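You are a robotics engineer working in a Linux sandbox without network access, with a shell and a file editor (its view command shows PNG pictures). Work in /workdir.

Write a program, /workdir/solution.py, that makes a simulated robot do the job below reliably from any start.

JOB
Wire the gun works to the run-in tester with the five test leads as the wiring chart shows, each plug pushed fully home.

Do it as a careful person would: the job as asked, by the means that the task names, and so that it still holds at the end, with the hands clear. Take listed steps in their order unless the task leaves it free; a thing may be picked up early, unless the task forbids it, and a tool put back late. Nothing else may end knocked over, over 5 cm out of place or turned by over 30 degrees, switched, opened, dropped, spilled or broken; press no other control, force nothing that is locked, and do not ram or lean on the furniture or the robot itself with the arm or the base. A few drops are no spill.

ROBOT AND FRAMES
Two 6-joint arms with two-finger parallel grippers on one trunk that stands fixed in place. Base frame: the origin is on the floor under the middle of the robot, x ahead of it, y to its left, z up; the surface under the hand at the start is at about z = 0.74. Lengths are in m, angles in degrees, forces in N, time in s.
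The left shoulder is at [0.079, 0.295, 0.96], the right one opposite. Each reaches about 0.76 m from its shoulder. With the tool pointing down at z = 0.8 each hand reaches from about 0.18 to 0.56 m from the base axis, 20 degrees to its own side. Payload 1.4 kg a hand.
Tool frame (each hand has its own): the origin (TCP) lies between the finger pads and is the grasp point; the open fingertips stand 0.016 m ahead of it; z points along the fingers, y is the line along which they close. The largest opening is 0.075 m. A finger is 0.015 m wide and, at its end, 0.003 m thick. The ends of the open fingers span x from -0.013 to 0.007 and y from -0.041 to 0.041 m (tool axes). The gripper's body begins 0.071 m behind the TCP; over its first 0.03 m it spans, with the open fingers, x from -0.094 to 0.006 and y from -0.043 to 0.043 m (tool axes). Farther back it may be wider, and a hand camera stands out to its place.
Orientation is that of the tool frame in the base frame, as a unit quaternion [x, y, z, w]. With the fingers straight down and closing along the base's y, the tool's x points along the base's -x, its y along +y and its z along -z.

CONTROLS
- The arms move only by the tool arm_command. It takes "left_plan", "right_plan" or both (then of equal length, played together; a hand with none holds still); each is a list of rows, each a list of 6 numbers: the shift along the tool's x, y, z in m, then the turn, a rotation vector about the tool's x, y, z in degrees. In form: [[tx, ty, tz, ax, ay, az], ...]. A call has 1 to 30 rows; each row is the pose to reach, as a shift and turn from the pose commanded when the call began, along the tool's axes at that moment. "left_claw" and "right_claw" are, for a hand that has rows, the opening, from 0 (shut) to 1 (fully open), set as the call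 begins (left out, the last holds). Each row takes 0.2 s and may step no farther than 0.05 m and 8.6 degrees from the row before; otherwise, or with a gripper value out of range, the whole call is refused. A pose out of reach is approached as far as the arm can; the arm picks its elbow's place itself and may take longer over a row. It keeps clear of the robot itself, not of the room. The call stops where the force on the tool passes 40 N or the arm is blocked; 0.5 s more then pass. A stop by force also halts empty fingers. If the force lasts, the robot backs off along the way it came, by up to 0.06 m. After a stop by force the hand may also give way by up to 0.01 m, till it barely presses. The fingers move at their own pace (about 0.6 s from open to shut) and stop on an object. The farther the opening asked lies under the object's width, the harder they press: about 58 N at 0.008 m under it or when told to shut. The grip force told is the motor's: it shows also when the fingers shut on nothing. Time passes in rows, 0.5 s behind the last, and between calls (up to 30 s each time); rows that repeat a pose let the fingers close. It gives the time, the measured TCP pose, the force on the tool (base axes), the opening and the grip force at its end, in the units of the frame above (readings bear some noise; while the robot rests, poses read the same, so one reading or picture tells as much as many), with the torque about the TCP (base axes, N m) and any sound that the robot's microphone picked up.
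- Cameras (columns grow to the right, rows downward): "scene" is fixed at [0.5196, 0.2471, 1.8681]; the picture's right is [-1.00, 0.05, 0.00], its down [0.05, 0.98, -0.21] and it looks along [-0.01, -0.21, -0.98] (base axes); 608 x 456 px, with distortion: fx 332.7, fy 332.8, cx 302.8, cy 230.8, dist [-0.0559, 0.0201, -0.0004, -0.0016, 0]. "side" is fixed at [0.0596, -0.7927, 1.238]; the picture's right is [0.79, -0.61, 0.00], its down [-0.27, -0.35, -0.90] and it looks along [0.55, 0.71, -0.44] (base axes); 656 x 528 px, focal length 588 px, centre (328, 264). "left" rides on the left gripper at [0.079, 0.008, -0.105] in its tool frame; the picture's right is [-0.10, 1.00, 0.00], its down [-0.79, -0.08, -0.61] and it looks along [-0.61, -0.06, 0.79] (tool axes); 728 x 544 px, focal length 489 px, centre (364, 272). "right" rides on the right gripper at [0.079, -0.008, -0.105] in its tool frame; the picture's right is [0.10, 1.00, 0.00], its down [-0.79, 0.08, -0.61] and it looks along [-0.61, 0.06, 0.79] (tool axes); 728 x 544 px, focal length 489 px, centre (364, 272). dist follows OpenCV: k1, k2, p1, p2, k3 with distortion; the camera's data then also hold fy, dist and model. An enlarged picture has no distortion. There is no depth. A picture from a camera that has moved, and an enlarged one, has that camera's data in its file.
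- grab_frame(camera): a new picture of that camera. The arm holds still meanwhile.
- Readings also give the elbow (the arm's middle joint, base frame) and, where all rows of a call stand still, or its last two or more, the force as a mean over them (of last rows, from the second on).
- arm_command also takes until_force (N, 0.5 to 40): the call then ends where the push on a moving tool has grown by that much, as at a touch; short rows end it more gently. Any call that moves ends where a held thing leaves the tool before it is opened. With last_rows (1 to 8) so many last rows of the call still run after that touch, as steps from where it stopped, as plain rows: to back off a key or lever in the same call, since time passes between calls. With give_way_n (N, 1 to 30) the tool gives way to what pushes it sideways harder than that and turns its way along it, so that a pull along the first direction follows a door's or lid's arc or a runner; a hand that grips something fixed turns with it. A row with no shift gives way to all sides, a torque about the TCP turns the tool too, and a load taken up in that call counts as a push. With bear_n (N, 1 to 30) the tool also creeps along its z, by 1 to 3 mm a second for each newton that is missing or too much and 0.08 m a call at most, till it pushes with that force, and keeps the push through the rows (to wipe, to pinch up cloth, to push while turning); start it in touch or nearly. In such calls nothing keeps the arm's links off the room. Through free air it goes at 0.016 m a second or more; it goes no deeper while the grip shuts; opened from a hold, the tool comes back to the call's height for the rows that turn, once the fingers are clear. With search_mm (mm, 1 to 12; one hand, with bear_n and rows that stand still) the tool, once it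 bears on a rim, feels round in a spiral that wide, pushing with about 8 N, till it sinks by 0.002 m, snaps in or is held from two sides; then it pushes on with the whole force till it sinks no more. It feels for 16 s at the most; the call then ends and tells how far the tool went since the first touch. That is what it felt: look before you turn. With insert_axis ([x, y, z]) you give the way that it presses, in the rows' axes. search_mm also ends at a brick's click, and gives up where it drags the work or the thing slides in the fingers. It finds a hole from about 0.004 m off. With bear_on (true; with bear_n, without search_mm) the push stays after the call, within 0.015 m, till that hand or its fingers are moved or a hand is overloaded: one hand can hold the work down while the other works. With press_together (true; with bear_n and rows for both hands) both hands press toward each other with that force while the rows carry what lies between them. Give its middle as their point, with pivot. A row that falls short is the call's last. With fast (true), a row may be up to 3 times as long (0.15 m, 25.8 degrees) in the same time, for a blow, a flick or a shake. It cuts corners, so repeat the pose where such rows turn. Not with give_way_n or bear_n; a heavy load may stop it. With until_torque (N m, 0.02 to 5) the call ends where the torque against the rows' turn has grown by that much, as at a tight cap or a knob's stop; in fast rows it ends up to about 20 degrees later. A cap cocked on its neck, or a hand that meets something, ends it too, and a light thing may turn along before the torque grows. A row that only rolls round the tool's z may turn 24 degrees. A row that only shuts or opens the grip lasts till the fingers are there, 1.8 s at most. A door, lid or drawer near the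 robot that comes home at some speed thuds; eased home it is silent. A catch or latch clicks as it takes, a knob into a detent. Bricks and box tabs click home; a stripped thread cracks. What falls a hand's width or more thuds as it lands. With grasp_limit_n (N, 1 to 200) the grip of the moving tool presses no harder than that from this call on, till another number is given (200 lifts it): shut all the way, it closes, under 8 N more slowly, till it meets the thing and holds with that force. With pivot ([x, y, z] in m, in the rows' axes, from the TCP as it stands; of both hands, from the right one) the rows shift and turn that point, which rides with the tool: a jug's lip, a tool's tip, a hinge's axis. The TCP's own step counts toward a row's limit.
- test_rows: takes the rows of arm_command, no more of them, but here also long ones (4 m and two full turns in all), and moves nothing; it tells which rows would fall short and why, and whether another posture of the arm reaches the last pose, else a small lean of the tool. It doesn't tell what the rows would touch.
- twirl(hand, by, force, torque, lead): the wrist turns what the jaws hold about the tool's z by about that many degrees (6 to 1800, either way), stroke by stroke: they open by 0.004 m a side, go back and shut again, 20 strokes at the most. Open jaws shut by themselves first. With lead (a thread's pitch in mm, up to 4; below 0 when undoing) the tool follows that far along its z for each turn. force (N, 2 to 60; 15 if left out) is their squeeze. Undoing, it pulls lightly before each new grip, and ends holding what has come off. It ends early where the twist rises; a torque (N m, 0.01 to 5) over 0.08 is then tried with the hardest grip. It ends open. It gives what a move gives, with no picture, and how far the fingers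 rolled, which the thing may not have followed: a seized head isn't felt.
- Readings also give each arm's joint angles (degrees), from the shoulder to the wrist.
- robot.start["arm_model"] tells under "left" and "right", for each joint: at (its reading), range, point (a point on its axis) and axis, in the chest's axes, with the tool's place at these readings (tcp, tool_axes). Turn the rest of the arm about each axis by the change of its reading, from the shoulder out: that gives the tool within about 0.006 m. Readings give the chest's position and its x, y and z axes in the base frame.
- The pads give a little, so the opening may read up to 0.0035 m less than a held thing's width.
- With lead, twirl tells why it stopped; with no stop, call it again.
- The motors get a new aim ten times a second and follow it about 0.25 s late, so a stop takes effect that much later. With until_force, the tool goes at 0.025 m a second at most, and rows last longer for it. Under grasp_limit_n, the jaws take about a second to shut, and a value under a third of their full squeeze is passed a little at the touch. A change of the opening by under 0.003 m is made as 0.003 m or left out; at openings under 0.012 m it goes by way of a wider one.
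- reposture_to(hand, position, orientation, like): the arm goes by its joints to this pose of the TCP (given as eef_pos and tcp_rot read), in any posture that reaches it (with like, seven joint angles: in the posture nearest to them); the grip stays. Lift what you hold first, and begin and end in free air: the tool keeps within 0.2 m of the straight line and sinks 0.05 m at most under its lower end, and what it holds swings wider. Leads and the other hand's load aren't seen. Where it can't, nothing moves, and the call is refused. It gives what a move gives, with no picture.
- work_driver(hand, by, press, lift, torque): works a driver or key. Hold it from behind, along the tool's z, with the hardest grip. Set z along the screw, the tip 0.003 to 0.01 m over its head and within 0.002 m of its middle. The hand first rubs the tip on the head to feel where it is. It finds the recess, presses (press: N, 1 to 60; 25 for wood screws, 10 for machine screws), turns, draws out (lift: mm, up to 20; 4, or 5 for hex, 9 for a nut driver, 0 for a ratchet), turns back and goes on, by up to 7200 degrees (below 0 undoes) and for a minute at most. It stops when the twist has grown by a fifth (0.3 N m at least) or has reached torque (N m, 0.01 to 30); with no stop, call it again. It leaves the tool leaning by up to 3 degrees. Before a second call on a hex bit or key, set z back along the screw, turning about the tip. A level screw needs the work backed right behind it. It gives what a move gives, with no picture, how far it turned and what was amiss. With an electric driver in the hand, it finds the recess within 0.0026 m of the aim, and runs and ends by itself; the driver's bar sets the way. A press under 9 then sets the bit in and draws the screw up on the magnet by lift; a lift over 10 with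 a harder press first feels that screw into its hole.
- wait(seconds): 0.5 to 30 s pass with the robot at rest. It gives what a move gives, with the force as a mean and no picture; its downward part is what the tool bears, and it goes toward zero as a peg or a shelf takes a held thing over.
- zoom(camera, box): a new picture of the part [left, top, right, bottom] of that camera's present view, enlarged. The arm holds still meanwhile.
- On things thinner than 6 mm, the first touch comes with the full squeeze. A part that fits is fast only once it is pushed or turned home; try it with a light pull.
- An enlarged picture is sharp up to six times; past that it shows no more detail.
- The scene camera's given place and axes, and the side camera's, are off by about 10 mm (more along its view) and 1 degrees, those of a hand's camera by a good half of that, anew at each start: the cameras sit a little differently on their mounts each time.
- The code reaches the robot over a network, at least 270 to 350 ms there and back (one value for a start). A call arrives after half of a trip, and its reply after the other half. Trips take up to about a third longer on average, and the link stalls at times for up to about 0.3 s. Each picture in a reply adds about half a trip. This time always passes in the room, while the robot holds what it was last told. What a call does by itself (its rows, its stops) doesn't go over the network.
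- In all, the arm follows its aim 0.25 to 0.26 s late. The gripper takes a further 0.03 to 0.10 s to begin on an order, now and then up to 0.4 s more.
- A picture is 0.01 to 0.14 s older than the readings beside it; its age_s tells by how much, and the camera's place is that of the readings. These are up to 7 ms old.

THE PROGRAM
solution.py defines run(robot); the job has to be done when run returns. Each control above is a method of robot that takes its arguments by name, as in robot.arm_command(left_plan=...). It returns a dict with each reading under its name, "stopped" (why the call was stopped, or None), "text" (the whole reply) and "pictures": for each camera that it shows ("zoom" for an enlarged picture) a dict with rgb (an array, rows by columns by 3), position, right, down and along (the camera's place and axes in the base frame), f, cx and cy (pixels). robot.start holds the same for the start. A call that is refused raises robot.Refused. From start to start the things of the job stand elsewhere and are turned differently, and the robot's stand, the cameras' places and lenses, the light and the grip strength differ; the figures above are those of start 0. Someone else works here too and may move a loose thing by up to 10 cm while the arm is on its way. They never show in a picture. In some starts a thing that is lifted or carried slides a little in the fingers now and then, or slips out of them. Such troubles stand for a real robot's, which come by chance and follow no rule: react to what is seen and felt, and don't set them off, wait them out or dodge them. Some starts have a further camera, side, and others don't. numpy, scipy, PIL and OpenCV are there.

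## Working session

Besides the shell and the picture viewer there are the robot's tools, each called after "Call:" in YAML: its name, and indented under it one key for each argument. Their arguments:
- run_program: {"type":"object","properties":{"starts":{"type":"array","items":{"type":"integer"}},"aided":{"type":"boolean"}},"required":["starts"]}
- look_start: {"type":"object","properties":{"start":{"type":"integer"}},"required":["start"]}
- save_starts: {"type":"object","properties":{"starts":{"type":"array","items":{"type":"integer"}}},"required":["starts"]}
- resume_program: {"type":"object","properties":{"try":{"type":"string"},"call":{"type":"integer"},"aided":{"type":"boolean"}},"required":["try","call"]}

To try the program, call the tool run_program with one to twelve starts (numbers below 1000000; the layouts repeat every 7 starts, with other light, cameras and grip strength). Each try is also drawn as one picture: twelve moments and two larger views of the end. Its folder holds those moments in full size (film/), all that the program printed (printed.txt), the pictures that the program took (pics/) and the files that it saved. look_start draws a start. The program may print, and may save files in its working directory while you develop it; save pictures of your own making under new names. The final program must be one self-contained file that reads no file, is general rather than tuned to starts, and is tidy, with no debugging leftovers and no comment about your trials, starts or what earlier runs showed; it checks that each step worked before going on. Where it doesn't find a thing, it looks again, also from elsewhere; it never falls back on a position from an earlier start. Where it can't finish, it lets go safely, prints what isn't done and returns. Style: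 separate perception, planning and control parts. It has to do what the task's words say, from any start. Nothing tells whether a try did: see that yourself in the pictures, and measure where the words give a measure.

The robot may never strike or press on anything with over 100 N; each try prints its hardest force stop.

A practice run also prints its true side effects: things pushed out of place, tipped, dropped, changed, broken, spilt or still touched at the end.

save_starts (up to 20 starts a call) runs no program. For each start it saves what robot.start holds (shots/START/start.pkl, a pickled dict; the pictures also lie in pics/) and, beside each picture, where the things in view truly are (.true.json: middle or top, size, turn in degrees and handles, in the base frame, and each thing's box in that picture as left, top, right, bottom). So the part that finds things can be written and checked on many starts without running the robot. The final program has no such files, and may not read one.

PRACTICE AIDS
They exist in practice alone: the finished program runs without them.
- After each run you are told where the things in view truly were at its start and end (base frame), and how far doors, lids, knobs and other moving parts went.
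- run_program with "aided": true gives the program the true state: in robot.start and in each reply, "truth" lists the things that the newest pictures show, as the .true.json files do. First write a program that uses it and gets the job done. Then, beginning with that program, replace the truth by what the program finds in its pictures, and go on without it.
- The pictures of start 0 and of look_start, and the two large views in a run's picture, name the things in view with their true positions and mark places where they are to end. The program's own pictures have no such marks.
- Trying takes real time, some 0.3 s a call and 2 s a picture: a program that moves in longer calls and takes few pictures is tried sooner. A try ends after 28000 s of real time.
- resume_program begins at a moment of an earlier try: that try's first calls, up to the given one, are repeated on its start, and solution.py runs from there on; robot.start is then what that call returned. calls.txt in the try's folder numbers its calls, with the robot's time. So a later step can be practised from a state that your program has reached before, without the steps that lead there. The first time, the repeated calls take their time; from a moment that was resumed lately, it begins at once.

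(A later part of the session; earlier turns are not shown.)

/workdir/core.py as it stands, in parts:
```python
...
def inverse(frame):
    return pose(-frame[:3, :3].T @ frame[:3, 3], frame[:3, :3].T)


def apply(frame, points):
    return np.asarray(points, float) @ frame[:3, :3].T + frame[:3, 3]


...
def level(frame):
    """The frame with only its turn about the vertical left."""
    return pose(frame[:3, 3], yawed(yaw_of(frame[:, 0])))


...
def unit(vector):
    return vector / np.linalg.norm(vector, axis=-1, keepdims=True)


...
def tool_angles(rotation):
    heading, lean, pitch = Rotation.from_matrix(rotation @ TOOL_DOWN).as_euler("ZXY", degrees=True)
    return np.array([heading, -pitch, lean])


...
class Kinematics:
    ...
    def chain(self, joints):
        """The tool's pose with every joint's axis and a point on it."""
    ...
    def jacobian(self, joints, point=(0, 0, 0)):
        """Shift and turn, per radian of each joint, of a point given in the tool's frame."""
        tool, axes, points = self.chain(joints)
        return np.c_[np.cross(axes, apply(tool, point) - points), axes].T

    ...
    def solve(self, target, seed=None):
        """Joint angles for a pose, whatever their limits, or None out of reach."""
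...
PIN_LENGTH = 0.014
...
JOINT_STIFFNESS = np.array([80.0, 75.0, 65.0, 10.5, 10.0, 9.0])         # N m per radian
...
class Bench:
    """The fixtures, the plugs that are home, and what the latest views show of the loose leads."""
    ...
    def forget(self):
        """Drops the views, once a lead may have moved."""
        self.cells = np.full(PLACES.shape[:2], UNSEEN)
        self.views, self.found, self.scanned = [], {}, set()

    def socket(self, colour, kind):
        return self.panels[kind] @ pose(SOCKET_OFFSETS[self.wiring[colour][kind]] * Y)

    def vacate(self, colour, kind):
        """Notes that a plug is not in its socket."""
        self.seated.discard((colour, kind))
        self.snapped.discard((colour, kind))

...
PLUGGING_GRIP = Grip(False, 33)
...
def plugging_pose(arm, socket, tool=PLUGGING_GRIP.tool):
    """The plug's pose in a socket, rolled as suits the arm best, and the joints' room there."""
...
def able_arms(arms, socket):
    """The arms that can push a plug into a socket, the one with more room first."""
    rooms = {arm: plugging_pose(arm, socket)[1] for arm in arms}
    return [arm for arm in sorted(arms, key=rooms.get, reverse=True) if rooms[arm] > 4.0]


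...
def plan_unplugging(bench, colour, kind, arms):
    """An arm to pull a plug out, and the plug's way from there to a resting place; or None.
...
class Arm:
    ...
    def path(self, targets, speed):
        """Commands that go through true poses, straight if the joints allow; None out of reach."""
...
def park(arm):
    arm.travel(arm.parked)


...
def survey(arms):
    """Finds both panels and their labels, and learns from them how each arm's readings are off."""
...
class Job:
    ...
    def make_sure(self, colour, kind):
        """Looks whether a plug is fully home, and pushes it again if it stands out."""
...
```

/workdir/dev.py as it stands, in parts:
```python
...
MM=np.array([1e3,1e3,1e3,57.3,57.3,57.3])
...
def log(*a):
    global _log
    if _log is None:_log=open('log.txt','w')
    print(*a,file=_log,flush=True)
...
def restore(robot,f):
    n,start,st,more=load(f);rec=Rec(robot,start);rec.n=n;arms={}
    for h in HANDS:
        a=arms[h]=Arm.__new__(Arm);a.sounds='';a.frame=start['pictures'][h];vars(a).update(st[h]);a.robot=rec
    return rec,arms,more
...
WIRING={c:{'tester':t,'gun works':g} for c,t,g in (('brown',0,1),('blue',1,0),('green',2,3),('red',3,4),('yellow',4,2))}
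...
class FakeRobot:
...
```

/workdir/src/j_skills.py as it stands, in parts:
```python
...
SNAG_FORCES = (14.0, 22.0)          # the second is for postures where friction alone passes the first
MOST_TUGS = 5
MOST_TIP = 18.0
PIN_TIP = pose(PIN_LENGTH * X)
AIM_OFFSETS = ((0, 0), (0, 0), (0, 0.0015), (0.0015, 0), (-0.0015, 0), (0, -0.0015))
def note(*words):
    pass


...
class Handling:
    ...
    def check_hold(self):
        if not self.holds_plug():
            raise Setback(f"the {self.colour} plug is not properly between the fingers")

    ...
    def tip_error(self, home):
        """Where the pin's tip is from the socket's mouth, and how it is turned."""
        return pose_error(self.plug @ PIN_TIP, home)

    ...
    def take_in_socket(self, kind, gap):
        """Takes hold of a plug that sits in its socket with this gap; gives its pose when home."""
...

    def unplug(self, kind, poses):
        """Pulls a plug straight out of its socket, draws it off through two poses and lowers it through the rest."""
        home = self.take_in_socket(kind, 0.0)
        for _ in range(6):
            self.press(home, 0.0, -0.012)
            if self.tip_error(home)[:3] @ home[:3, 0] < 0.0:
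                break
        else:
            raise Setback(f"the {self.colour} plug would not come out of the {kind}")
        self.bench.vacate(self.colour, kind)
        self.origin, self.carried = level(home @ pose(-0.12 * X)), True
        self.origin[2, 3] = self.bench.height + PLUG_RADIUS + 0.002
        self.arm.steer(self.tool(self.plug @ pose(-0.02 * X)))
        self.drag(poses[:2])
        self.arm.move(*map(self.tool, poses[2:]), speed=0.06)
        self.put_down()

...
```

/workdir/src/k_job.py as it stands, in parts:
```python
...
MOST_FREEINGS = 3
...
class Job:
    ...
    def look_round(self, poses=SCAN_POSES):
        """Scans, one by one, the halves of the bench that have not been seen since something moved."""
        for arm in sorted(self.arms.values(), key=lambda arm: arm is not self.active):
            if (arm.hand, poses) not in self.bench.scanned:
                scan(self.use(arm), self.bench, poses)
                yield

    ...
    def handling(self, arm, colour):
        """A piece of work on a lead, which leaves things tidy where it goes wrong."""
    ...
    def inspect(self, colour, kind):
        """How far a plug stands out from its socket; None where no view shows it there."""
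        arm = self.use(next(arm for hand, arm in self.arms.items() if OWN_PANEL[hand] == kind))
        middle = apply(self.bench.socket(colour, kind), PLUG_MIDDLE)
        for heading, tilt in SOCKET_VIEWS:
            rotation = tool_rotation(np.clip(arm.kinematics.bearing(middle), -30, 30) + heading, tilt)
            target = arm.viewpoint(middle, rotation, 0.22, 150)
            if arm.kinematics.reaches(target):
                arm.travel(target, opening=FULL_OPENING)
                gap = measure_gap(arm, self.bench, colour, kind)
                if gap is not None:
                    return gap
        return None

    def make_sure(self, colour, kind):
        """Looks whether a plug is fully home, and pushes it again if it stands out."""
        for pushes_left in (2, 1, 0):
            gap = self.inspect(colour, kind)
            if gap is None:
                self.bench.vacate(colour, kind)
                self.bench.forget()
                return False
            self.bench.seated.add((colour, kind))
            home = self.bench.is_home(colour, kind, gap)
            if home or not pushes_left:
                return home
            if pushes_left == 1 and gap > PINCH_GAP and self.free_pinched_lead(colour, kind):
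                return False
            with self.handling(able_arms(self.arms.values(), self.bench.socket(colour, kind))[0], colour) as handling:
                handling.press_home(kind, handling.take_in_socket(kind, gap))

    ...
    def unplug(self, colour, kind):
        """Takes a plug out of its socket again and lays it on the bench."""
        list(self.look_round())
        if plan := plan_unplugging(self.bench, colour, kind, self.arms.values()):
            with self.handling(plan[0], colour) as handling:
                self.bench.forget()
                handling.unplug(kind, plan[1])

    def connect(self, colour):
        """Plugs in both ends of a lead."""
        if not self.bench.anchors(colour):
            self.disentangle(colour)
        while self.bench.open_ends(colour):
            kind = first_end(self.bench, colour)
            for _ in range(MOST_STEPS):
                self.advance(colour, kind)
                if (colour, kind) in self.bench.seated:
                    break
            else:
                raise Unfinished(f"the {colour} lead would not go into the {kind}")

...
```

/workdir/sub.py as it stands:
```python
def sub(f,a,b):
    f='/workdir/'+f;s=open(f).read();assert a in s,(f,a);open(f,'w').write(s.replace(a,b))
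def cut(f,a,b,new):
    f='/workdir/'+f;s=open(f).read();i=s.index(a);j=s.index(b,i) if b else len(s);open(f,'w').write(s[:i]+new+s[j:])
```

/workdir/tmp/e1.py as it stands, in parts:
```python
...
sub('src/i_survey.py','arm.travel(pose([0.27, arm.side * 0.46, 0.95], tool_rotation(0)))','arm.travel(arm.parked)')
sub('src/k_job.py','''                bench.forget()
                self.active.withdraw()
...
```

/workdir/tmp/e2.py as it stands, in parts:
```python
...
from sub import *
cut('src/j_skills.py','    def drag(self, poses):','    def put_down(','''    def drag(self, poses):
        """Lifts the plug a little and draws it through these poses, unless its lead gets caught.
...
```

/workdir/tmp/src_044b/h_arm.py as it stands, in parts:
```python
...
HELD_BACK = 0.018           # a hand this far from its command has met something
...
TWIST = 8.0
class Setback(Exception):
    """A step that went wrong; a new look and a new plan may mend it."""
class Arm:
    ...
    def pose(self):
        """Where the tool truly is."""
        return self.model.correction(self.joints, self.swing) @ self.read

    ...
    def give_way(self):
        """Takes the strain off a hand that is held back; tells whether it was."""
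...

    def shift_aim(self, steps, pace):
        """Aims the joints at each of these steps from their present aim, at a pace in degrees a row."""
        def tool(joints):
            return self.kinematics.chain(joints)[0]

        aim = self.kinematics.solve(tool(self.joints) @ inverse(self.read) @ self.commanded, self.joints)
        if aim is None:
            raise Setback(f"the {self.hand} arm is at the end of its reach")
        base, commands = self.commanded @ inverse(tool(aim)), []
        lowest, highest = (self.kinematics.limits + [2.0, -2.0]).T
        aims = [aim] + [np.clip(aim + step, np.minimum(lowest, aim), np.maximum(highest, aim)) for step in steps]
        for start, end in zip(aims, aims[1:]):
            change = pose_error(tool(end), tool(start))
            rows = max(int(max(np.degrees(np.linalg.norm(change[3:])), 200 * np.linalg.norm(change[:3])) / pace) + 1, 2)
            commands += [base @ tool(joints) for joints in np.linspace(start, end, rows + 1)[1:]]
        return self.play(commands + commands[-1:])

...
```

```bash
cd /workdir; cat dev.py | head -150; grep -n "pressed 0" runs/047_start165/log.txt | head -40
```

```text
"""Development harness: logs calls, stores shots, saves and restores state."""
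import pickle,os,time,re,traceback
import core
from core import *
np.set_printoptions(precision=4,suppress=True,linewidth=200)
MM=np.array([1e3,1e3,1e3,57.3,57.3,57.3])
_log=None
def log(*a):
    global _log
    if _log is None:_log=open('log.txt','w')
    print(*a,file=_log,flush=True)
def load(f): return pickle.load(open(f,'rb'))
class Rec:
    def __init__(s,r,start=None):
        s.r=r;s.start=start or r.start;s.Refused=r.Refused;s.n=0;s.last=r.start;s.pics=0;s.truth=None
    def __getattr__(s,name):
        def call(**kw):
            s.n+=1;rep=getattr(s.r,name)(**kw)
            if 'time_s' in rep and 'left_eef_pos' in rep: s.last=rep
            if rep.get('truth'): s.truth=rep['truth']
            return rep
        return call
_play=Arm.play
def play(s,commands,opening=None,**o):
    ok=_play(s,commands,opening,**o);r=s.robot.last;P=s.pose;e=pose_error(s.read,commands[-1])*MM
    log(f"  c{s.robot.n} t={r['time_s']} {s.hand[0]} n={len(commands)} {P[:3,3]} {tool_angles(P[:3,:3]).round(1)} e={e.round(1)} F={s.force} gap={s.gap} g={r[s.hand+'_grip_force']} {o or ''}"+('' if ok else ' || '+str(r['stopped']))+''.join(' || '+l for l in r['text'].split('\n') if re.search('sound|click|thud|heard|went since|short',l)))
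    return ok
Arm.play=play
_shoot=Arm.shoot
def shoot(s,*a):
    shot=_shoot(s,*a);k=s.robot.pics;s.robot.pics+=1
    pickle.dump(dict(shot=shot,camera=s.model.camera(shot),tool=s.pose,mount=s.model.mount,balance=s.balance,truth=getattr(s.robot,'truth',None)),open(f'p{k:03d}.pkl','wb'))
    cv2.imwrite(f'p{k:03d}.jpg',shot.picture['rgb'][:,:,::-1]);log(f'  c{s.robot.n} picture {k}')
    return shot
Arm.shoot=shoot
def fixed(rec,cam,point=None,w=200):
    if point is None: p=rec.grab_frame(camera=cam)['pictures'][cam]
    else:
        p=rec.start['pictures'][cam];u,v=View(p,reported_camera(p),1).project(point);H,W=p['rgb'].shape[:2];h=w*H/W
        u=np.clip(u,w/2,W-w/2);v=np.clip(v,h/2,H-h/2);p=rec.zoom(camera=cam,box=[int(u-w/2),int(v-h/2),int(u+w/2),int(v+h/2)])['pictures']['zoom']
    k=rec.pics;rec.pics+=1;cv2.imwrite(f'p{k:03d}.jpg',p['rgb'][:,:,::-1]);log(f'  c{rec.n} picture {k} {cam}')
def save(name,rec,arms,**more):
    st={h:{k:v for k,v in vars(a).items() if k!='robot'} for h,a in arms.items()}
    pickle.dump((rec.n,rec.start,st,more),open(name+'.state','wb'));log(f'STATE {name} at call {rec.n}')
def restore(robot,f):
    n,start,st,more=load(f);rec=Rec(robot,start);rec.n=n;arms={}
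    for h in HANDS:
        a=arms[h]=Arm.__new__(Arm);a.sounds='';a.frame=start['pictures'][h];vars(a).update(st[h]);a.robot=rec
    return rec,arms,more
def vload(f):
    d=load(f);return View(d['shot'].picture,d['camera'],d['balance']),d
WIRING={c:{'tester':t,'gun works':g} for c,t,g in (('brown',0,1),('blue',1,0),('green',2,3),('red',3,4),('yellow',4,2))}
PAL=np.array([(0,0,0),(150,150,150),(230,230,230),(30,70,130),(255,60,0),(0,170,0),(0,0,255),(0,220,255)],np.uint8)
def draw_bench(b,f,plugs=True,paths=()):
    im=PAL[b.cells+3].copy();im[b.top==0]//=3;im=cv2.resize(im,None,fx=1.5,fy=1.5,interpolation=cv2.INTER_NEAREST)
    px=lambda p:tuple(np.int32((np.asarray(p)[:2]-PLACES[0,0])/CELL*1.5)[::-1].tolist())
    for (n,c),L in list(b.found.items()):
        if n==0:
            for s,P in list(b.loose_plugs(c)) if plugs else []: cv2.arrowedLine(im,px(apply(P,[-.03,0,0])),px(apply(P,[.03,0,0])),(255,0,255),1,cv2.LINE_AA)
    for path in paths:
        for a,c in zip(path,path[1:]): cv2.arrowedLine(im,px(a),px(c),(255,255,0),1,cv2.LINE_AA,0,.08)
    cv2.imwrite(f,im[::-1,::-1][60:460,40:-40])
class FakeRobot:
    def __init__(s): s.start={};s.Refused=Exception
def offline(run,name='scan',pics=None):
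    import glob
    rec,arms,m=restore(FakeRobot(),f'{run}/{name}.state');b=Bench(m['panels'],WIRING)
    for f in sorted(glob.glob(f'{run}/p*.pkl'))[-10:] if pics is None else [f'{run}/p{k:03d}.pkl' for k in pics]:
        v,d=vload(f)
        for part in gripper_parts(d['shot'].gap)[:-1]: v.hide(part,d['tool'])
        v.hidden=cv2.dilate(v.hidden,np.ones((3,3)));b.absorb(v)
    b.outline_top()
    return arms,b
def fmt(w):
    return (np.asarray(w)*MM).round(1) if isinstance(w,np.ndarray) and w.shape==(6,) else w
core.note=lambda *w:log('    >',*map(fmt,w))
core.print=lambda *w:(log('PRINT',*w),print(*w))
def hook(name):
    f=getattr(Job,name)
    def g(s,colour,arm,plug,*a):
        rec=arm.robot;tag=f's{rec.n}'
        save(tag,rec,s.arms,panels=s.bench.panels,seated=s.bench.seated,top=s.bench.top,floor=s.bench.floor,active=s.active and s.active.hand)
        log('STEP',name,colour,arm.hand,plug[:2,3],round(yaw_of(plug[:,0])),*((a[0].reverse,a[0].tilt,'->',a[1][-1][:2,3],[round(yaw_of(P[:,0])) for P in a[1]]) if name!='plug_in' else a),'t',rec.last['time_s'])
        draw_bench(s.bench,f'map{rec.n:04d}{name[:4]}.png',True,[[plug[:3,3]]+[P[:3,3] for P in a[1]]] if name!='plug_in' else ())
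        if rec.n>rec.limit: raise KeyboardInterrupt
        return f(s,colour,arm,plug,*a)
    setattr(Job,name,g)
hook('plug_in');hook('drag');hook('pull')
def main(robot,state=None,limit=5000):
    try:
        if state:
            rec,arms,m=restore(robot,state);b=Bench(m['panels'],WIRING);b.seated=m.get('seated',set());b.top=m.get('top',b.top);b.floor=m.get('floor',b.floor)
        else:
            rec=Rec(robot);arms={h:Arm(rec,h) for h in HANDS};m={};P,L=survey(arms);W=read_chart(arms,P,L);log('WIRING OK' if W==WIRING else f'WIRING WRONG {W}');b=Bench(P,W);save('survey',rec,arms,panels=b.panels)
        rec.limit=limit;job=Job(arms,b);job.active=arms.get(m.get('active'));undone=job.wire()
        if job.active: park(job.active)
        log('END',undone)
    except BaseException: log(traceback.format_exc())
def full(robot,limit=1900):
    rec=Rec(robot);rec.limit=limit;rc=core.read_chart;wire=Job.wire
    def chart(arms,P,L):
        W=rc(arms,P,L);log('WIRING OK' if W==WIRING else f'WIRING WRONG {W}');save('survey',rec,arms,panels=P);return W
    def w(s):
        u=wire(s);log('END',u);return u
    core.read_chart=chart;Job.wire=w
    try: core.run(rec)
    except BaseException: log(traceback.format_exc())
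64:    > pressed 0.0  [12.7 -0.5  0.9  0.1 -1.9 -0.3]
66:    > pressed 0.0  [ 9.9  0.3  0.9  1.6 -3.2 -1.1]
68:    > pressed 0.0 heard: pop [-21.2  -5.1  -3.7  -1.4   0.2   0.3]
110:    > pressed 0.0  [12.4  1.5  1.2  0.3 -2.1  0.2]
112:    > pressed 0.0  [10.1  2.3  2.2  1.4 -3.6 -0.5]
114:    > pressed 0.0  [ 8.4  2.3  3.7  2.3 -4.9 -1.3]
116:    > pressed 0.0  [ 4.7  1.3  3.5  3.  -6.  -2.3]
118:    > pressed 0.0  [ 2.3  1.4  5.6  4.  -7.2 -2.6]
120:    > pressed 0.0  [-2.1  1.4  7.1  5.1 -8.5 -3.6]
464:    > pressed 0.0  [12.1 -0.6  0.3 -2.  -0.7  0.9]
466:    > pressed 0.0  [10.9 -0.3  1.6 -3.5 -2.   1.9]
468:    > pressed 0.0  [ 8.4 -0.2  2.4 -4.4 -3.1  2.6]
470:    > pressed 0.0 heard: pop [-29.2   3.8   2.8  -0.8  -0.2   0.4]
```

```bash
cd /workdir; grep -c "pressed 0" runs/*/log.txt 2>/dev/null | grep -v ":0"; for f in $(grep -l "pressed 0" runs/0[3-4]*/log.txt); do echo == $f; grep "pressed 0" $f | cut -c1-120 | head -14; done | head -150
```

```text
runs/030_start5/log.txt:2
runs/031_start5/log.txt:4
runs/032_start107/log.txt:6
runs/032_start108/log.txt:6
runs/032_start110/log.txt:4
runs/032_start112/log.txt:4
runs/035_start112/log.txt:3
runs/036_start112/log.txt:4
runs/037_start112/log.txt:4
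runs/038_start114/log.txt:6
runs/038_start121/log.txt:3
runs/039_start129/log.txt:6
runs/039_start132/log.txt:6
runs/039_start133/log.txt:3
runs/040_start148/log.txt:2
runs/043_start155/log.txt:2
runs/047_start165/log.txt:13
== runs/030_start5/log.txt
    > pressed 0.0  [ 7.1 -0.7  0.7 -0.9 -1.3  0.5]
    > pressed 0.0 heard: pop [-10.4   0.5   0.5  -0.5  -0.2   0.4]
== runs/031_start5/log.txt
    > pressed 0.0  [ 7.6 -0.2  0.9 -0.6 -0.9  0.5]
    > pressed 0.0 heard: pop [-11.8   0.5  -0.6  -0.2   0.4   0.2]
    > pressed 0.0  [11.5 -0.8  0.9 -1.2 -1.3  0.7]
    > pressed 0.0 heard: pop [-8.7  0.6  0.8 -0.6  0.2  0.6]
== runs/032_start107/log.txt
    > pressed 0.0  [13.3  0.3  1.   0.3 -1.8 -0.4]
    > pressed 0.0  [11.3  1.3  2.4  0.9 -3.7 -0.9]
    > pressed 0.0 heard: pop [-19.3  -2.5  -3.9  -0.9   0.1  -0. ]
    > pressed 0.0  [12.8 -0.1  0.8  0.1 -1.9 -0.6]
    > pressed 0.0  [11.2  0.8  5.9  0.7 -3.8 -1.1]
    > pressed 0.0 heard: pop [-23.4  -2.9  -3.1  -0.9   0.4  -0. ]
== runs/032_start108/log.txt
    > pressed 0.0  [12.5  0.6  0.5  0.2 -1.7 -0.7]
    > pressed 0.0  [11.3  1.8  2.4  1.8 -3.  -1.3]
    > pressed 0.0  [ 9.6  1.7  2.8  2.4 -4.3 -1.9]
    > pressed 0.0  [ 7.4  1.5  3.9  3.8 -5.8 -2.5]
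    > pressed 0.0  [ 5.6  1.5  4.7  4.3 -7.  -3.3]
    > pressed 0.0  [ 3.4  1.7  6.2  5.8 -8.4 -4.4]
== runs/032_start110/log.txt
    > pressed 0.0 heard: pop [ 3.2  0.7 -0.2 -0.7 -0.2  0.1]
    > pressed 0.0 heard: pop [-8.7  1.2 -0.3 -0.5  0.   0.1]
    > pressed 0.0  [ 8.5 -0.5  0.9 -1.3 -1.3  0.5]
    > pressed 0.0 heard: pop [-9.7  2.6 -0.2 -0.1  0.1  0.7]
== runs/032_start112/log.txt
    > pressed 0.0  [12.  -1.9  0.3 -1.7 -1.6  0.3]
    > pressed 0.0  [11.  -1.7  1.5 -2.6 -3.1  1.3]
    > pressed 0.0  [ 9.3 -1.6  2.9 -3.2 -5.   1.8]
    > pressed 0.0 heard: pop [-31.3   2.2  -0.3  -0.5  -0.5   0.1]
== runs/035_start112/log.txt
    > pressed 0.0  [12.1 -1.1  0.1 -1.3 -1.3  0.6]
    > pressed 0.0  [10.9 -1.3  1.5 -2.7 -3.   1.4]
    > pressed 0.0 heard: pop [-22.6   3.8  -7.3   0.4   0.4   0.1]
== runs/036_start112/log.txt
    > pressed 0.0  [12.6 -0.9  0.7 -1.4 -1.8  0.8]
    > pressed 0.0  [11.  -1.2  2.  -2.7 -3.4  1.4]
    > pressed 0.0  [ 9.  -1.2  2.7 -3.4 -4.9  1.9]
    > pressed 0.0 heard: pop [-33.3   5.   -1.2   0.1   0.1   0.3]
== runs/037_start112/log.txt
    > pressed 0.0  [12.1 -1.   0.6 -1.5 -1.4  0.7]
    > pressed 0.0  [11.5 -1.   1.7 -2.4 -3.1  1.2]
    > pressed 0.0  [ 8.7 -0.6  2.1 -3.1 -4.8  2. ]
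    > pressed 0.0 heard: pop [-31.8   4.3  -0.5   0.1  -0.2   0.3]
== runs/038_start114/log.txt
    > pressed 0.0  [12.5 -1.4  0.5 -1.3 -1.7  0.4]
    > pressed 0.0  [11.6 -0.8  1.9 -2.2 -3.7  0.8]
    > pressed 0.0 heard: pop [-20.3   3.6   0.9  -0.1  -0.3   0. ]
    > pressed 0.0  [12.9 -1.5  0.4 -1.9 -1.9  0.8]
    > pressed 0.0  [12.  -1.9  2.2 -2.7 -3.8  1.1]
    > pressed 0.0 heard: pop [-19.1   3.   -0.1  -0.6  -0.2   0.1]
== runs/038_start121/log.txt
    > pressed 0.0  [12.6 -2.   0.5 -1.5 -1.8  0.3]
    > pressed 0.0  [11.8 -1.5  1.5 -2.4 -3.7  1.2]
    > pressed 0.0 heard: pop [-19.4   4.8  -0.2  -0.4  -0.1   0.4]
== runs/039_start129/log.txt
    > pressed 0.0  [13.   0.4  0.4  0.5 -1.6 -0.3]
    > pressed 0.0  [11.5  1.4  1.1  2.  -2.9 -0.6]
    > pressed 0.0  [ 9.6  1.7  1.9  2.4 -4.4 -1.1]
    > pressed 0.0  [ 7.5  1.8  3.7  3.7 -6.  -2.1]
    > pressed 0.0  [ 5.1  2.3  4.7  4.5 -7.7 -2.8]
    > pressed 0.0  [ 2.6  2.6  5.5  5.9 -8.9 -4.1]
== runs/039_start132/log.txt
    > pressed 0.0  [12.2 -2.3  0.5 -1.4 -1.7  0.6]
    > pressed 0.0  [10.9 -1.1  3.2 -1.9 -3.6  1.3]
    > pressed 0.0  [ 8.3 -1.2  5.8 -2.5 -5.6  1.7]
    > pressed 0.0  [10.  -1.3  7.6  1.4 -7.1  1.8]
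    > pressed 0.0  [ 8.3 -1.4  7.5 -0.3 -8.4  2.5]
    > pressed 0.0 heard: pop [-17.2   0.3   9.6   1.3  -7.    1.7]
== runs/039_start133/log.txt
    > pressed 0.0  [12.8 -1.6  0.3 -1.2 -1.8  0.7]
    > pressed 0.0  [12.  -0.8  1.4 -1.7 -3.5  1.3]
    > pressed 0.0 heard: pop [-18.4   0.8   0.5  -0.5  -0.6   0.5]
== runs/040_start148/log.txt
    > pressed 0.0  [10.1 -0.6  0.4 -1.  -1.3  0.1]
    > pressed 0.0 heard: pop [-6.9  2.4  0.8 -0.  -0.5  0.2]
== runs/043_start155/log.txt
    > pressed 0.0  [10.3 -1.6  0.6 -1.1 -1.7  0.5]
    > pressed 0.0 heard: pop [-7.5  1.4  2.1 -0.3 -0.4  0.3]
== runs/047_start165/log.txt
    > pressed 0.0  [12.7 -0.5  0.9  0.1 -1.9 -0.3]
    > pressed 0.0  [ 9.9  0.3  0.9  1.6 -3.2 -1.1]
    > pressed 0.0 heard: pop [-21.2  -5.1  -3.7  -1.4   0.2   0.3]
    > pressed 0.0  [12.4  1.5  1.2  0.3 -2.1  0.2]
    > pressed 0.0  [10.1  2.3  2.2  1.4 -3.6 -0.5]
    > pressed 0.0  [ 8.4  2.3  3.7  2.3 -4.9 -1.3]
    > pressed 0.0  [ 4.7  1.3  3.5  3.  -6.  -2.3]
    > pressed 0.0  [ 2.3  1.4  5.6  4.  -7.2 -2.6]
    > pressed 0.0  [-2.1  1.4  7.1  5.1 -8.5 -3.6]
    > pressed 0.0  [12.1 -0.6  0.3 -2.  -0.7  0.9]
    > pressed 0.0  [10.9 -0.3  1.6 -3.5 -2.   1.9]
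    > pressed 0.0  [ 8.4 -0.2  2.4 -4.4 -3.1  2.6]
    > pressed 0.0 heard: pop [-29.2   3.8   2.8  -0.8  -0.2   0.4]
```

```bash
cd /workdir; export OMP_NUM_THREADS=1; grep -n "JOINT_STIFFNESS" src/*.py | head -3; sed -n 100,135p runs/047_start165/log.txt | cut -c1-220; cat > t_comp.py <<'E'
from dev import *
rec,arms,m=restore(FakeRobot(),'runs/046_start165/survey.state');b=Bench(m['panels'],WIRING)
for c in WIRING:
  for k in b.panels:
    s=b.socket(c,k)
    for arm in able_arms(arms.values(),s):
        home,room=plugging_pose(arm,s);q=arm.kinematics.solve(home@PLUGGING_GRIP.tool)
        J=arm.kinematics.jacobian(q,apply(inverse(PLUGGING_GRIP.tool),PIN_LENGTH/2*X))
        ax=home[:3,0]
        d=J@(J[:3].T@ax*-20/JOINT_STIFFNESS)
        C=J@np.diag(1/(JOINT_STIFFNESS*np.ones(6)))@J.T
        w=np.linalg.solve(C,np.r_[-0.06*ax,0,0,0])
        print(c,k,arm.hand,round(room),(d*MM).round(1),'| wrench of 60mm',w.round(2))
E
python t_comp.py
```

```text
src/d_calib.py:8:JOINT_STIFFNESS = np.array([80.0, 75.0, 65.0, 10.5, 10.0, 9.0])         # N m per radian
src/g_plan.py:60:        aim = joints + np.degrees(jacobian[:3].T @ plug[:3, 0] * HARDEST_PUSH / JOINT_STIFFNESS)
src/h_arm.py:152:        bend = np.degrees(jacobian[:3].T @ axis * force / JOINT_STIFFNESS)
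  c734 t=1388.8 r n=19 [0.4296 0.1233 0.8235] [-0.4 32.4  5.4] e=[ 1.2 -0.5  5.   0.3  0.5  0.1] F=[0.8 0.8 1.1] gap=0.0279 g=0.1 
  c735 picture 29
    > panel 258 [-0.4 -0.2  0.  -0.1  0.  -0. ]
  c736 t=1390.8 r n=3 [0.4345 0.1241 0.793 ] [-0.3 32.7  4.8] e=[-3.5 -1.   2.   0.1  0.8  0.1] F=[-1.6 -2.4 -0.1] gap=0.0279 g=0.1 
  c737 t=1392.2 r n=3 [0.45   0.1255 0.786 ] [-0.4 33.6  5.3] e=[-0.7 -0.2  4.3  0.4  0.2 -0. ] F=[-0.9 -0.3  0.9] gap=0.0279 g=0.0 
  c738 t=1393.7 r n=3 [0.4492 0.1254 0.7847] [-0.4 33.3  5. ] e=[ 0.1  1.1  4.8  0.4 -0.  -0. ] F=[0.1 1.9 0.8] gap=0.0279 g=0.2 
  c739 t=1395.1 r n=3 [0.4483 0.1241 0.7816] [-0.5 33.2  4.9] e=[ 0.4  1.1  2.5  0.3 -0.2 -0.2] F=[1.5 0.9 0.3] gap=0.0279 g=0.4 
  c740 t=1397.3 r n=2 [0.4482 0.1249 0.7818] [-0.1 33.1  5.2] e=[ 0.3  1.9  2.7  0.5 -0.1  0.3] F=[-0.1 -0.9  0. ] gap=0.0147 g=49.0 
    > grasp [-0.5 -1.   2.  44.8 -0.1 -0.3]
  c741 t=1400.9 r n=14 [0.4463 0.1255 0.7815] [-0.  35.1  5.3] e=[ 8.9  4.1  2.5  0.7 -2.   0.3] F=[ 4.   4.1 -0.1] gap=0.0145 g=48.4 
    > pressed 0.0  [12.4  1.5  1.2  0.3 -2.1  0.2]
  c742 t=1404.6 r n=14 [0.4439 0.1267 0.7815] [-0.6 36.5  6.5] e=[18.3  5.8  2.5  1.9 -3.4 -0.4] F=[5.3 5.1 0. ] gap=0.0143 g=47.2 
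    > pressed 0.0  [10.1  2.3  2.2  1.4 -3.6 -0.5]
  c743 t=1408.2 r n=14 [0.442 0.127 0.782] [-1.1 37.8  7.4] e=[28.2  6.8  3.1  2.9 -4.6 -1.1] F=[12.7 10.1 -0.2] gap=0.0143 g=47.3 
    > pressed 0.0  [ 8.4  2.3  3.7  2.3 -4.9 -1.3]
  c744 t=1411.9 r n=14 [0.4383 0.1267 0.781 ] [-2.  38.9  8.1] e=[36.1  7.3  2.1  3.7 -5.6 -2.2] F=[11.1  5.9 -1.3] gap=0.0141 g=46.4 
    > pressed 0.0  [ 4.7  1.3  3.5  3.  -6.  -2.3]
  c745 t=1415.5 r n=14 [0.4357 0.127  0.7822] [-2.1 40.1  9.2] e=[45.1  8.7  3.4  4.9 -6.7 -2.5] F=[16.1 10.  -3.3] gap=0.0141 g=46.6 
    > pressed 0.0  [ 2.3  1.4  5.6  4.  -7.2 -2.6]
  c746 t=1419.2 r n=14 [0.4313 0.1276 0.7829] [-2.9 41.3 10.3] e=[52.1 10.6  4.1  6.1 -7.8 -3.5] F=[15.1  6.5 -3.3] gap=0.0141 g=46.3 
    > pressed 0.0  [-2.1  1.4  7.1  5.1 -8.5 -3.6]
  c747 t=1420.6 r n=3 [0.4284 0.1286 0.7841] [-4.2 42.6 12.9] e=[67.7 12.9  8.8  8.8 -9.  -5.1] F=[23.7 12.8 -6.3] gap=0.0145 g=48.2 
  c748 t=1422.5 r n=5 [0.4317 0.1272 0.7833] [-3.8 43.3 12.5] e=[ 4.3 -2.2 -0.7 -0.5 -0.6  0.1] F=[ 0.7 -0.8 -0.5] gap=0.0143 g=47.5 
PRINT Trying again, as the right hand is held back.
  c749 t=1423.9 r n=3 [0.4294 0.1284 0.7833] [-5.1 45.9 15.1] e=[30.  -1.9  5.6  2.1 -3.2 -1.7] F=[10.6  4.   0.2] gap=0.0143 g=47.6 
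  c750 t=1425.6 r n=4 [0.4308 0.1272 0.7828] [-4.4 46.3 14.7] e=[ 2.  -1.7 -0.4 -0.5 -0.4  0.5] F=[-0.4 -2.2 -1.1] gap=0.0143 g=47.4 
  c751 t=1427.1 r n=2 [0.4301 0.1268 0.7821] [-5.1 45.7 14.9] e=[ 1.3 -2.1 -1.2 -0.3  0.2  0. ] F=[ 0.2 -0.7 -0.2] gap=0.0281 g=0.0 
  c752 t=1428.6 r n=3 [0.4096 0.1252 0.8181] [-5.3 45.  14.9] e=[-0.7 -1.2 -3.8  0.1  0.6 -0. ] F=[-0.1 -2.6 -0.3] gap=0.0281 g=0.1 
SURE False
  c753 t=1433.1 r n=18 [ 0.2591 -0.4185  0.9405] [ 0.  -9.9  0. ] e=[-1.   0.9  0.5 -0.  -0.1 -0.1] F=[-0.4  1.1 -0.5] gap=0.075 g=0.1 
  c754 picture 30
  c755 t=1435.5 r n=5 [ 0.3699 -0.4805  0.9711] [-0.1 -0.2 -0.6] e=[-0.2 -1.5  1.3 -0.7  0.2 -0.2] F=[-2.   1.4 -1. ] gap=0.0 g=39.8 
  c756 picture 31
  c757 t=1438.0 r n=5 [ 0.4488 -0.4039  0.9613] [ 0.   7.7 -0.3] e=[-0.8 -3.7  1.4 -0.4  0.3  0.1] F=[-7.7  1.5 -3.3] gap=0.075 g=0.1 
  c758 picture 32
  c759 t=1441.1 r n=8 [ 0.3819 -0.1626  0.9697] [ 0.  -0.2  0.3] e=[ 2.  -2.1 -0.3  0.2  0.2  0.1] F=[-2.  -1.7 -0.4] gap=0.0 g=34.9 
brown gun works right 61 [-148.   -25.9 -101.4   -8.9   30.9    7. ] | wrench of 60mm [-106.19  -45.18   12.24   10.82  -24.82    5.2 ]
brown gun works left 20 [-133.2   -2.5  -77.6    8.8   24.1  -11.3] | wrench of 60mm [-226.55  290.56  -15.2   -68.78  -61.69  -36.05]
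brown tester left 50 [-165.6   19.1 -112.8    5.4   34.9   -3.4] | wrench of 60mm [-113.45   20.6    17.81   -4.94  -25.7    -2.19]
brown tester right 26 [-153.5   35.6  -87.4   -7.1   21.3   18.8] | wrench of 60mm [-183.89 -217.43   12.7    43.54  -38.48    4.6 ]
blue gun works right 62 [-141.4  -23.9  -96.2   -9.5   29.2    8.2] | wrench of 60mm [-104.81  -57.76    9.6    13.79  -24.99    6.72]
blue gun works left 38 [-132.6    6.8  -82.5    9.4   25.2  -10.6] | wrench of 60mm [-138.66  146.07   -1.18  -34.65  -36.12  -17.68]
blue tester left 54 [-158.8   24.9 -108.9    7.4   33.4   -5. ] | wrench of 60mm [-110.87   31.18   15.72   -7.46  -25.4    -3.39]
blue tester right 20 [-145.1   19.8  -84.    -7.9   23.1   15. ] | wrench of 60mm [-228.1  -285.56   -6.39   65.4   -57.64   20.69]
green gun works right 50 [-162.9  -20.4 -110.8   -6.    34.3    4.1] | wrench of 60mm [-111.6   -23.42   17.22    5.64  -25.32    2.68]
green gun works left 26 [-151.1  -27.6  -88.     7.7   22.1  -17.4] | wrench of 60mm [-190.69  229.11    6.54  -48.75  -42.94   -8.  ]
green tester left 59 [-151.3   27.3 -104.2    8.8   31.7   -6.4] | wrench of 60mm [-108.16   42.2    13.28  -10.08  -25.15   -4.67]
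green tester right 22 [-137.2    8.2  -80.2   -8.3   24.    12.5] | wrench of 60mm [-211.92 -263.26  -10.96   62.13  -56.55   28.15]
red gun works right 47 [-168.8  -12.7 -114.1   -3.6   35.5    2.4] | wrench of 60mm [-113.78  -13.09   19.04    3.17  -25.58    1.53]
red gun works left 22 [-157.7  -42.1  -86.     6.9   20.2  -20.2] | wrench of 60mm [-214.33  267.41   19.73  -49.79  -41.54   -2.71]
red tester left 64 [-144.3   26.6  -99.1    9.6   29.9   -7.6] | wrench of 60mm [-106.23   54.27   10.71  -12.94  -25.15   -6.11]
red tester right 32 [-132.5   -1.7  -80.    -8.8   24.8   10.9] | wrench of 60mm [-155.86 -175.19   -3.96   41.53  -41.17   21.69]
yellow gun works right 55 [-155.5  -24.9 -106.4   -7.7   32.7    5.7] | wrench of 60mm [-108.8   -34.     14.85    8.17  -25.01    3.89]
yellow gun works left 18 [-141.8  -13.1  -82.4    8.4   23.5  -13.8] | wrench of 60mm [-246.02  316.63  -13.06  -74.02  -64.65  -28.05]
yellow tester left 60 [-138.6   23.   -94.1   10.    28.3   -8.7] | wrench of 60mm [-106.56   68.88    8.05  -16.39  -25.79   -7.91]
yellow tester right 46 [-132.9  -10.1  -84.7   -9.3   25.9   10.2] | wrench of 60mm [-119.94 -110.44    2.45   26.23  -30.49   13.38]
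```

```bash
cd /workdir; export OMP_NUM_THREADS=1; cat sub.py; cat > t_comp.py <<'E'
from dev import *
rec,arms,m=restore(FakeRobot(),'runs/046_start165/survey.state');b=Bench(m['panels'],WIRING)
for c in WIRING:
  for k in b.panels:
    s=b.socket(c,k)
    for arm in able_arms(arms.values(),s):
        home,room=plugging_pose(arm,s);q=arm.kinematics.solve(home@PLUGGING_GRIP.tool)
        pt=apply(inverse(PLUGGING_GRIP.tool),PIN_LENGTH/2*X)
        J=arm.kinematics.jacobian(q,pt)
        ax=home[:3,0]
        B=J[:3].T/JOINT_STIFFNESS[:,None]
        f=np.linalg.solve(J[:3]@B,-0.072*ax);dq=np.degrees(B@f)
        T=arm.kinematics.chain(q+dq)[0];T0=arm.kinematics.chain(q)[0]
        print(c,k,arm.hand,round(room),f.round(1),dq.round(0),'pin',((apply(T,pt)-apply(T0,pt))*1e3).round(0),'tcp',((T[:3,3]-T0[:3,3])*1e3).round(0),tool_angles(T[:3,:3]).round(0))
E
python t_comp.py; for f in 032_start108 039_start129 039_start132; do grep -B1 "pressed 0" runs/$f/log.txt | head -2 | cut -c1-150; done
```

```text
def sub(f,a,b):
    f='/workdir/'+f;s=open(f).read();assert a in s,(f,a);open(f,'w').write(s.replace(a,b))
def cut(f,a,b,new):
    f='/workdir/'+f;s=open(f).read();i=s.index(a);j=s.index(b,i) if b else len(s);open(f,'w').write(s[:i]+new+s[j:])
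brown gun works right 61 [-29.4  -2.8  29.4] [ 3. -6.  2. 17. -3. -0.] pin [-75.  -5.   6.] tcp [-72.  -7.  13.] [ 5. 20. -4.]
brown gun works left 20 [-17.7   4.4  11.7] [ 4. -3.  1. 14. -5. -1.] pin [-73.   7.   5.] tcp [-70.   9.  12.] [-7. 22.  6.]
brown tester left 50 [-35.7   1.8  39.9] [ 2. -8.  3. 18. -1. -0.] pin [-76.   4.   5.] tcp [-73.   5.  13.] [-3. 20.  2.]
brown tester right 26 [-24.5 -18.7  18.9] [ 3. -5.  1. 16. -5. -1.] pin [-74.  -7.   5.] tcp [-71. -10.  12.] [ 2. 22. 23.]
blue gun works right 62 [-26.5  -3.2  24.8] [ 3. -5.  2. 16. -4. -0.] pin [-74.  -6.   6.] tcp [-71.  -8.  13.] [ 5. 20. -4.]
blue gun works left 38 [-19.5   4.2  14.2] [ 4. -3.  1. 15. -5. -1.] pin [-73.   7.   5.] tcp [-70.   9.  12.] [-7. 21.  6.]
blue tester left 54 [-33.2   2.5  35.8] [ 2. -7.  2. 18. -2. -0.] pin [-76.   5.   5.] tcp [-72.   6.  13.] [-4. 20.  3.]
blue tester right 20 [-19.   -9.   13.6] [ 4. -4.  1. 14. -5. -1.] pin [-73.  -6.   5.] tcp [-71.  -8.  11.] [ 4. 22.  9.]
green gun works right 50 [-35.   -1.7  38.9] [ 2. -7.  3. 18. -2. -0.] pin [-76.  -3.   5.] tcp [-73.  -5.  13.] [ 3. 20. -2.]
green gun works left 26 [-22.1  15.   16.9] [ 3. -5.  1. 15. -5. -1.] pin [-74.   8.   5.] tcp [-71.  10.  11.] [ -3.  22. -18.]
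green tester left 59 [-30.4   3.   31.1] [ 3. -6.  2. 17. -3. -0.] pin [-75.   6.   6.] tcp [-72.   8.  13.] [-5. 20.  4.]
green tester right 22 [-18.   -5.5  12.3] [ 4. -3.  1. 14. -5. -1.] pin [-73.  -6.   5.] tcp [-70.  -8.  11.] [ 5. 22. -1.]
red gun works right 47 [-37.2  -0.9  42.5] [ 1. -8.  3. 18. -1. -0.] pin [-76.  -2.   5.] tcp [-73.  -3.  13.] [ 2. 20. -1.]
red gun works left 22 [-26.9  24.2  20.7] [ 3. -5.  1. 17. -6. -1.] pin [-75.   9.   5.] tcp [-72.  12.  12.] [ -2.  21. -27.]
red tester left 64 [-27.5   3.4  26.5] [ 3. -6.  2. 17. -4. -0.] pin [-75.   7.   6.] tcp [-71.   8.  13.] [-6. 20.  4.]
red tester right 32 [-18.8  -4.   13.1] [ 4. -3.  1. 14. -5. -1.] pin [-73.  -6.   5.] tcp [-70.  -8.  12.] [ 6. 22. -6.]
yellow gun works right 55 [-32.3  -2.3  34.3] [ 3. -7.  2. 18. -3. -0.] pin [-75.  -5.   5.] tcp [-72.  -6.  13.] [ 4. 20. -3.]
yellow gun works left 18 [-18.2   7.4  12.7] [ 4. -3.  0. 14. -5. -1.] pin [-73.   7.   5.] tcp [-70.   9.  11.] [-5. 22. -4.]
yellow tester left 60 [-24.8   3.7  22.2] [ 4. -5.  2. 16. -4. -0.] pin [-74.   7.   6.] tcp [-71.   9.  13.] [-6. 20.  5.]
yellow tester right 46 [-20.7  -3.8  15.9] [ 4. -4.  1. 15. -5. -1.] pin [-73.  -6.   6.] tcp [-70.  -8.  12.] [ 6. 21. -5.]
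  c1533 t=2589.0 r n=14 [0.4414 0.1227 0.7831] [-0.9 35.1  5.3] e=[ 5.3 -2.7 -0.7 -0.1 -0.9 -0.6] F=[2.5 2.6 0.4] gap=0.0129 g=54.0 
    > pressed 0.0  [12.5  0.6  0.5  0.2 -1.7 -0.7]
  c910 t=1733.3 r n=14 [0.4422 0.0345 0.7838] [-0.9 34.9  0.5] e=[ 8.2  2.9 -0.   0.3 -1.9 -0.5] F=[3.  2.1 0. ] gap=0.013 g=54.3 
    > pressed 0.0  [13.   0.4  0.4  0.5 -1.6 -0.3]
  c632 t=1137.5 l n=14 [0.4425 0.1207 0.7838] [-0.  34.5 -1.4] e=[ 9.7 -1.   3.  -1.1 -1.9  0.9] F=[1.6 1.4 0.7] gap=0.0129 g=52.9 
    > pressed 0.0  [12.2 -2.3  0.5 -1.4 -1.7  0.6]
```

```bash
cd /workdir; export OMP_NUM_THREADS=1; cp -r src tmp/src_047; python - <<'E'
from sub import *
sub('src/h_arm.py','''    def shift_aim(self, steps, pace):''','''    def tug(self, way):
        """Aims the tool a step further along a way, twisting to and fro, and keeps the strain.

        Each joint is aimed ahead as a plain pull will bend it, so that what sits fast is not pried.
        """
        jacobian = self.kinematics.jacobian(self.joints, np.zeros(3))
        bends = jacobian[:3].T / JOINT_STIFFNESS[:, None]
        ahead = np.degrees(bends @ np.linalg.solve(jacobian[:3] @ bends, way))
        twist = np.linalg.solve(jacobian, np.r_[0, 0, 0, TWIST * unit(way)])
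        return self.shift_aim([ahead + twist, ahead - twist, ahead], 6.0)

    def shift_aim(self, steps, pace):''')
cut('src/j_skills.py','    def unplug(self, kind, poses):','        self.origin, self.carried = level(home @ pose(-0.12','''    def pull_out(self, home):
        """Pulls harder and harder on a seated plug; tells whether the hand has come away from the socket."""
        arm, axis = self.arm, home[:3, 0]
        for _ in range(PULL_STEPS):
            if not arm.tug(-0.012 * axis - 0.002 * Z):
                break
            note("tugged", arm.sounds, self.tip_error(home))
            if arm.lag < HELD_BACK and self.tip_error(home)[:3] @ axis < -0.003:
                return True
        arm.give_way()
        return False

    def unplug(self, kind, gap, poses):
        """Pulls a plug straight out of its socket, draws it off through two poses and lowers it through the rest."""
        home = self.take_in_socket(kind, gap)
        if not self.pull_out(home):
            raise Setback(f"the {self.colour} plug would not come out of the {kind}")
        self.check_hold()
        self.bench.vacate(self.colour, kind)
''')
sub('src/j_skills.py','MOST_TUGS = 5\n','MOST_TUGS = 5\nPULL_STEPS = 11\n')
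cut('src/k_job.py','''        """Takes a plug out of its socket again and lays it on the bench."""''','    def connect(self, colour):','''        """Takes a plug out of its socket again and lays it on the bench."""
        bench, gap = self.bench, 0.0
        for _ in range(MOST_FREEINGS):
            list(self.look_round())
            plan = plan_unplugging(bench, colour, kind, self.arms.values())
            if plan is None:
                return
            with self.handling(plan[0], colour) as handling:
                bench.forget()
                return handling.unplug(kind, gap, plan[1])
            gap = self.inspect(colour, kind)
            if gap is None:
                return

''')
sub('src/k_job.py','''        """How far a plug stands out from its socket; None where no view shows it there."""''','''        """Notes whether a plug is in its socket, and gives how far it stands out; None where no view shows it."""''')
sub('src/k_job.py','''                if gap is not None:
                    return gap
        return None
''','''                if gap is not None:
                    self.bench.seated.add((colour, kind))
                    return gap
        self.bench.vacate(colour, kind)
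        self.bench.forget()
        return None
''')
sub('src/k_job.py','''            if gap is None:
                self.bench.vacate(colour, kind)
                self.bench.forget()
                return False
            self.bench.seated.add((colour, kind))
''','''            if gap is None:
                return False
''')
E
./build.sh; ./st.sh 047_start165 | head -5; grep -n "" runs/044_start165/calls.txt | sed -n '505,560p' | cut -c1-170
```

```text
== 047_start165
 g-2.4 P15 P18 P21 P25! g-2.1 <Taking the red plug out of the tester, as the green lead seems to be caught behind it.> P0 P0 P0! P0 P0 P0 P0 P0 P0 < R hand is held back.>
781 pull green R [.42 .03] 64 f22 -> [.26 -0.2] < green lead would not follow.>
828 pull green L [.39 .06] -168 r22 -> [.26 -.04] < green lead gone.>
870 pull green L [.37 .05] -154 r12 -> [.26 -.14] < green lead would not follow.>
505:505 957.9 s arm_command
506:506 958.2 s grab_frame
507:507 963.6 s arm_command
508:508 964.0 s grab_frame
509:509 965.7 s arm_command
510:510 966.1 s zoom
511:511 967.8 s arm_command
512:512 969.2 s arm_command
513:513 970.7 s arm_command
514:514 972.1 s arm_command
515:515 978.8 s arm_command
516:516 980.2 s arm_command
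517:517 981.7 s arm_command
518:518 983.2 s arm_command
519:519 984.9 s arm_command
520:520 989.8 s arm_command
521:521 990.1 s grab_frame
522:522 995.2 s arm_command
523:523 995.5 s grab_frame
524:524 997.4 s arm_command
525:525 997.8 s zoom
526:526 999.5 s arm_command
527:527 1000.9 s arm_command
528:528 1001.3 s zoom
529:529 1002.9 s arm_command
530:530 1003.3 s zoom
531:531 1009.3 s arm_command
532:532 1010.7 s arm_command
533:533 1011.1 s grab_frame
534:534 1012.8 s arm_command
535:535 1013.1 s grab_frame
536:536 1013.7 s zoom
537:537 1015.4 s arm_command
538:538 1016.8 s arm_command
539:539 1018.3 s arm_command
540:540 1022.4 s arm_command
541:541 1022.7 s zoom
542:542 1023.3 s grab_frame
543:543 1028.4 s arm_command
544:544 1029.8 s arm_command
545:545 1031.5 s arm_command
546:546 1031.8 s grab_frame
547:547 1032.4 s zoom
548:548 1037.4 s arm_command
549:549 1037.8 s grab_frame
550:550 1039.9 s arm_command
551:551 1040.2 s grab_frame
552:552 1042.3 s arm_command
553:553 1042.6 s grab_frame
554:554 1045.4 s arm_command
555:555 1045.8 s grab_frame
556:556 1048.0 s arm_command
557:557 1048.3 s grab_frame
558:558 1051.7 s arm_command
559:559 1053.4 s arm_command
560:560 1053.7 s grab_frame
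```

```bash
cd /workdir; cat > solution.py <<'E'
import sys;sys.path.insert(0,"/workdir")
from dev import *
def run(robot):
    try:
        rec,arms,m=restore(robot,'/workdir/runs/046_start165/survey.state');rec.n=651;rec.limit=900
        for a in arms.values():
            a.note(robot.start);a.commanded=a.read
        b=Bench(m['panels'],WIRING);b.seated={(c,k) for c in WIRING for k in b.panels if c!='yellow'};b.snapped=b.seated-{('red','tester')}
        job=Job(arms,b);job.active=arms['left']
        log('SURE',job.make_sure('red','tester'));job.connect('green');job.connect('red');log('END',b.seated);park(job.active)
    except BaseException: log(traceback.format_exc())
E
```

```text
(no output)
```

Call:
resume_program:
  try: "runs/044_start165"
  call: 651

```text
start 165: the program ran to its end; ended at 1683 s after 242 calls; force stops 0; side effects: ri green lead is still touched; picture: runs/048_start165/film.png
truly, at the start (base frame, m): brown test lead middle [0.572, -0.324, 0.743]; brown plug middle [0.429, -0.337, 0.747], turned -23.0 degrees; brown plug middle [0.418, -0.29, 0.747], turned 113.0 degrees; blue test lead middle [0.535, 0.282, 0.744]; blue plug middle [0.379, 0.269, 0.747], turned -128.0 degrees; blue plug middle [0.401, 0.312, 0.747], turned -3.0 degrees; green test lead middle [0.557, 0.35, 0.743]; green plug middle [0.407, 0.385, 0.747], turned 26.0 degrees; green plug middle [0.425, 0.43, 0.747], turned 19.0 degrees; red test lead middle [0.587, -0.445, 0.743]; red plug middle [0.442, -0.499, 0.747], turned -9.0 degrees; red plug middle [0.433, -0.452, 0.747], turned -51.0 degrees; yellow test lead middle [0.622, 0.45, 0.743]; yellow plug middle [0.485, 0.521, 0.747], turned -36.0 degrees; yellow plug middle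 [0.513, 0.56, 0.747], turned -99.0 degrees
truly, at the end (base frame, m): brown test lead middle [0.341, 0.058, 0.754]; brown plug middle [0.467, 0.213, 0.776], turned 90.0 degrees; brown plug middle [0.467, -0.111, 0.776], turned -41.0 degrees; blue test lead middle [0.347, 0.051, 0.753]; blue plug middle [0.467, -0.067, 0.776], turned -32.0 degrees; blue plug middle [0.467, 0.169, 0.776], turned -47.0 degrees; green test lead middle [0.292, -0.217, 0.755]; green plug middle [0.467, -0.199, 0.776], turned 90.0 degrees; green plug middle [0.265, -0.164, 0.751], turned -156.0 degrees; red test lead middle [0.296, -0.254, 0.753]; red plug middle [0.244, -0.107, 0.747], turned -32.0 degrees; red plug middle [0.467, -0.243, 0.776], turned -63.0 degrees; yellow test lead middle [0.623, 0.452, 0.743]; yellow plug middle [0.485, 0.521, 0.747], turned 174.0 degrees; yellow plug middle [0.513, 0.56, 0.747], turned -99.0 degrees
Taking the red plug out of the tester, as the green lead seems to be caught behind it.
Trying again, as the green plug has moved out of reach.
Trying again, as the green plug has moved out of reach.
Trying again, as the green plug has moved out of reach.
Trying again, as the green plug has moved out of reach.
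Trying again, as the left hand is held back.
```

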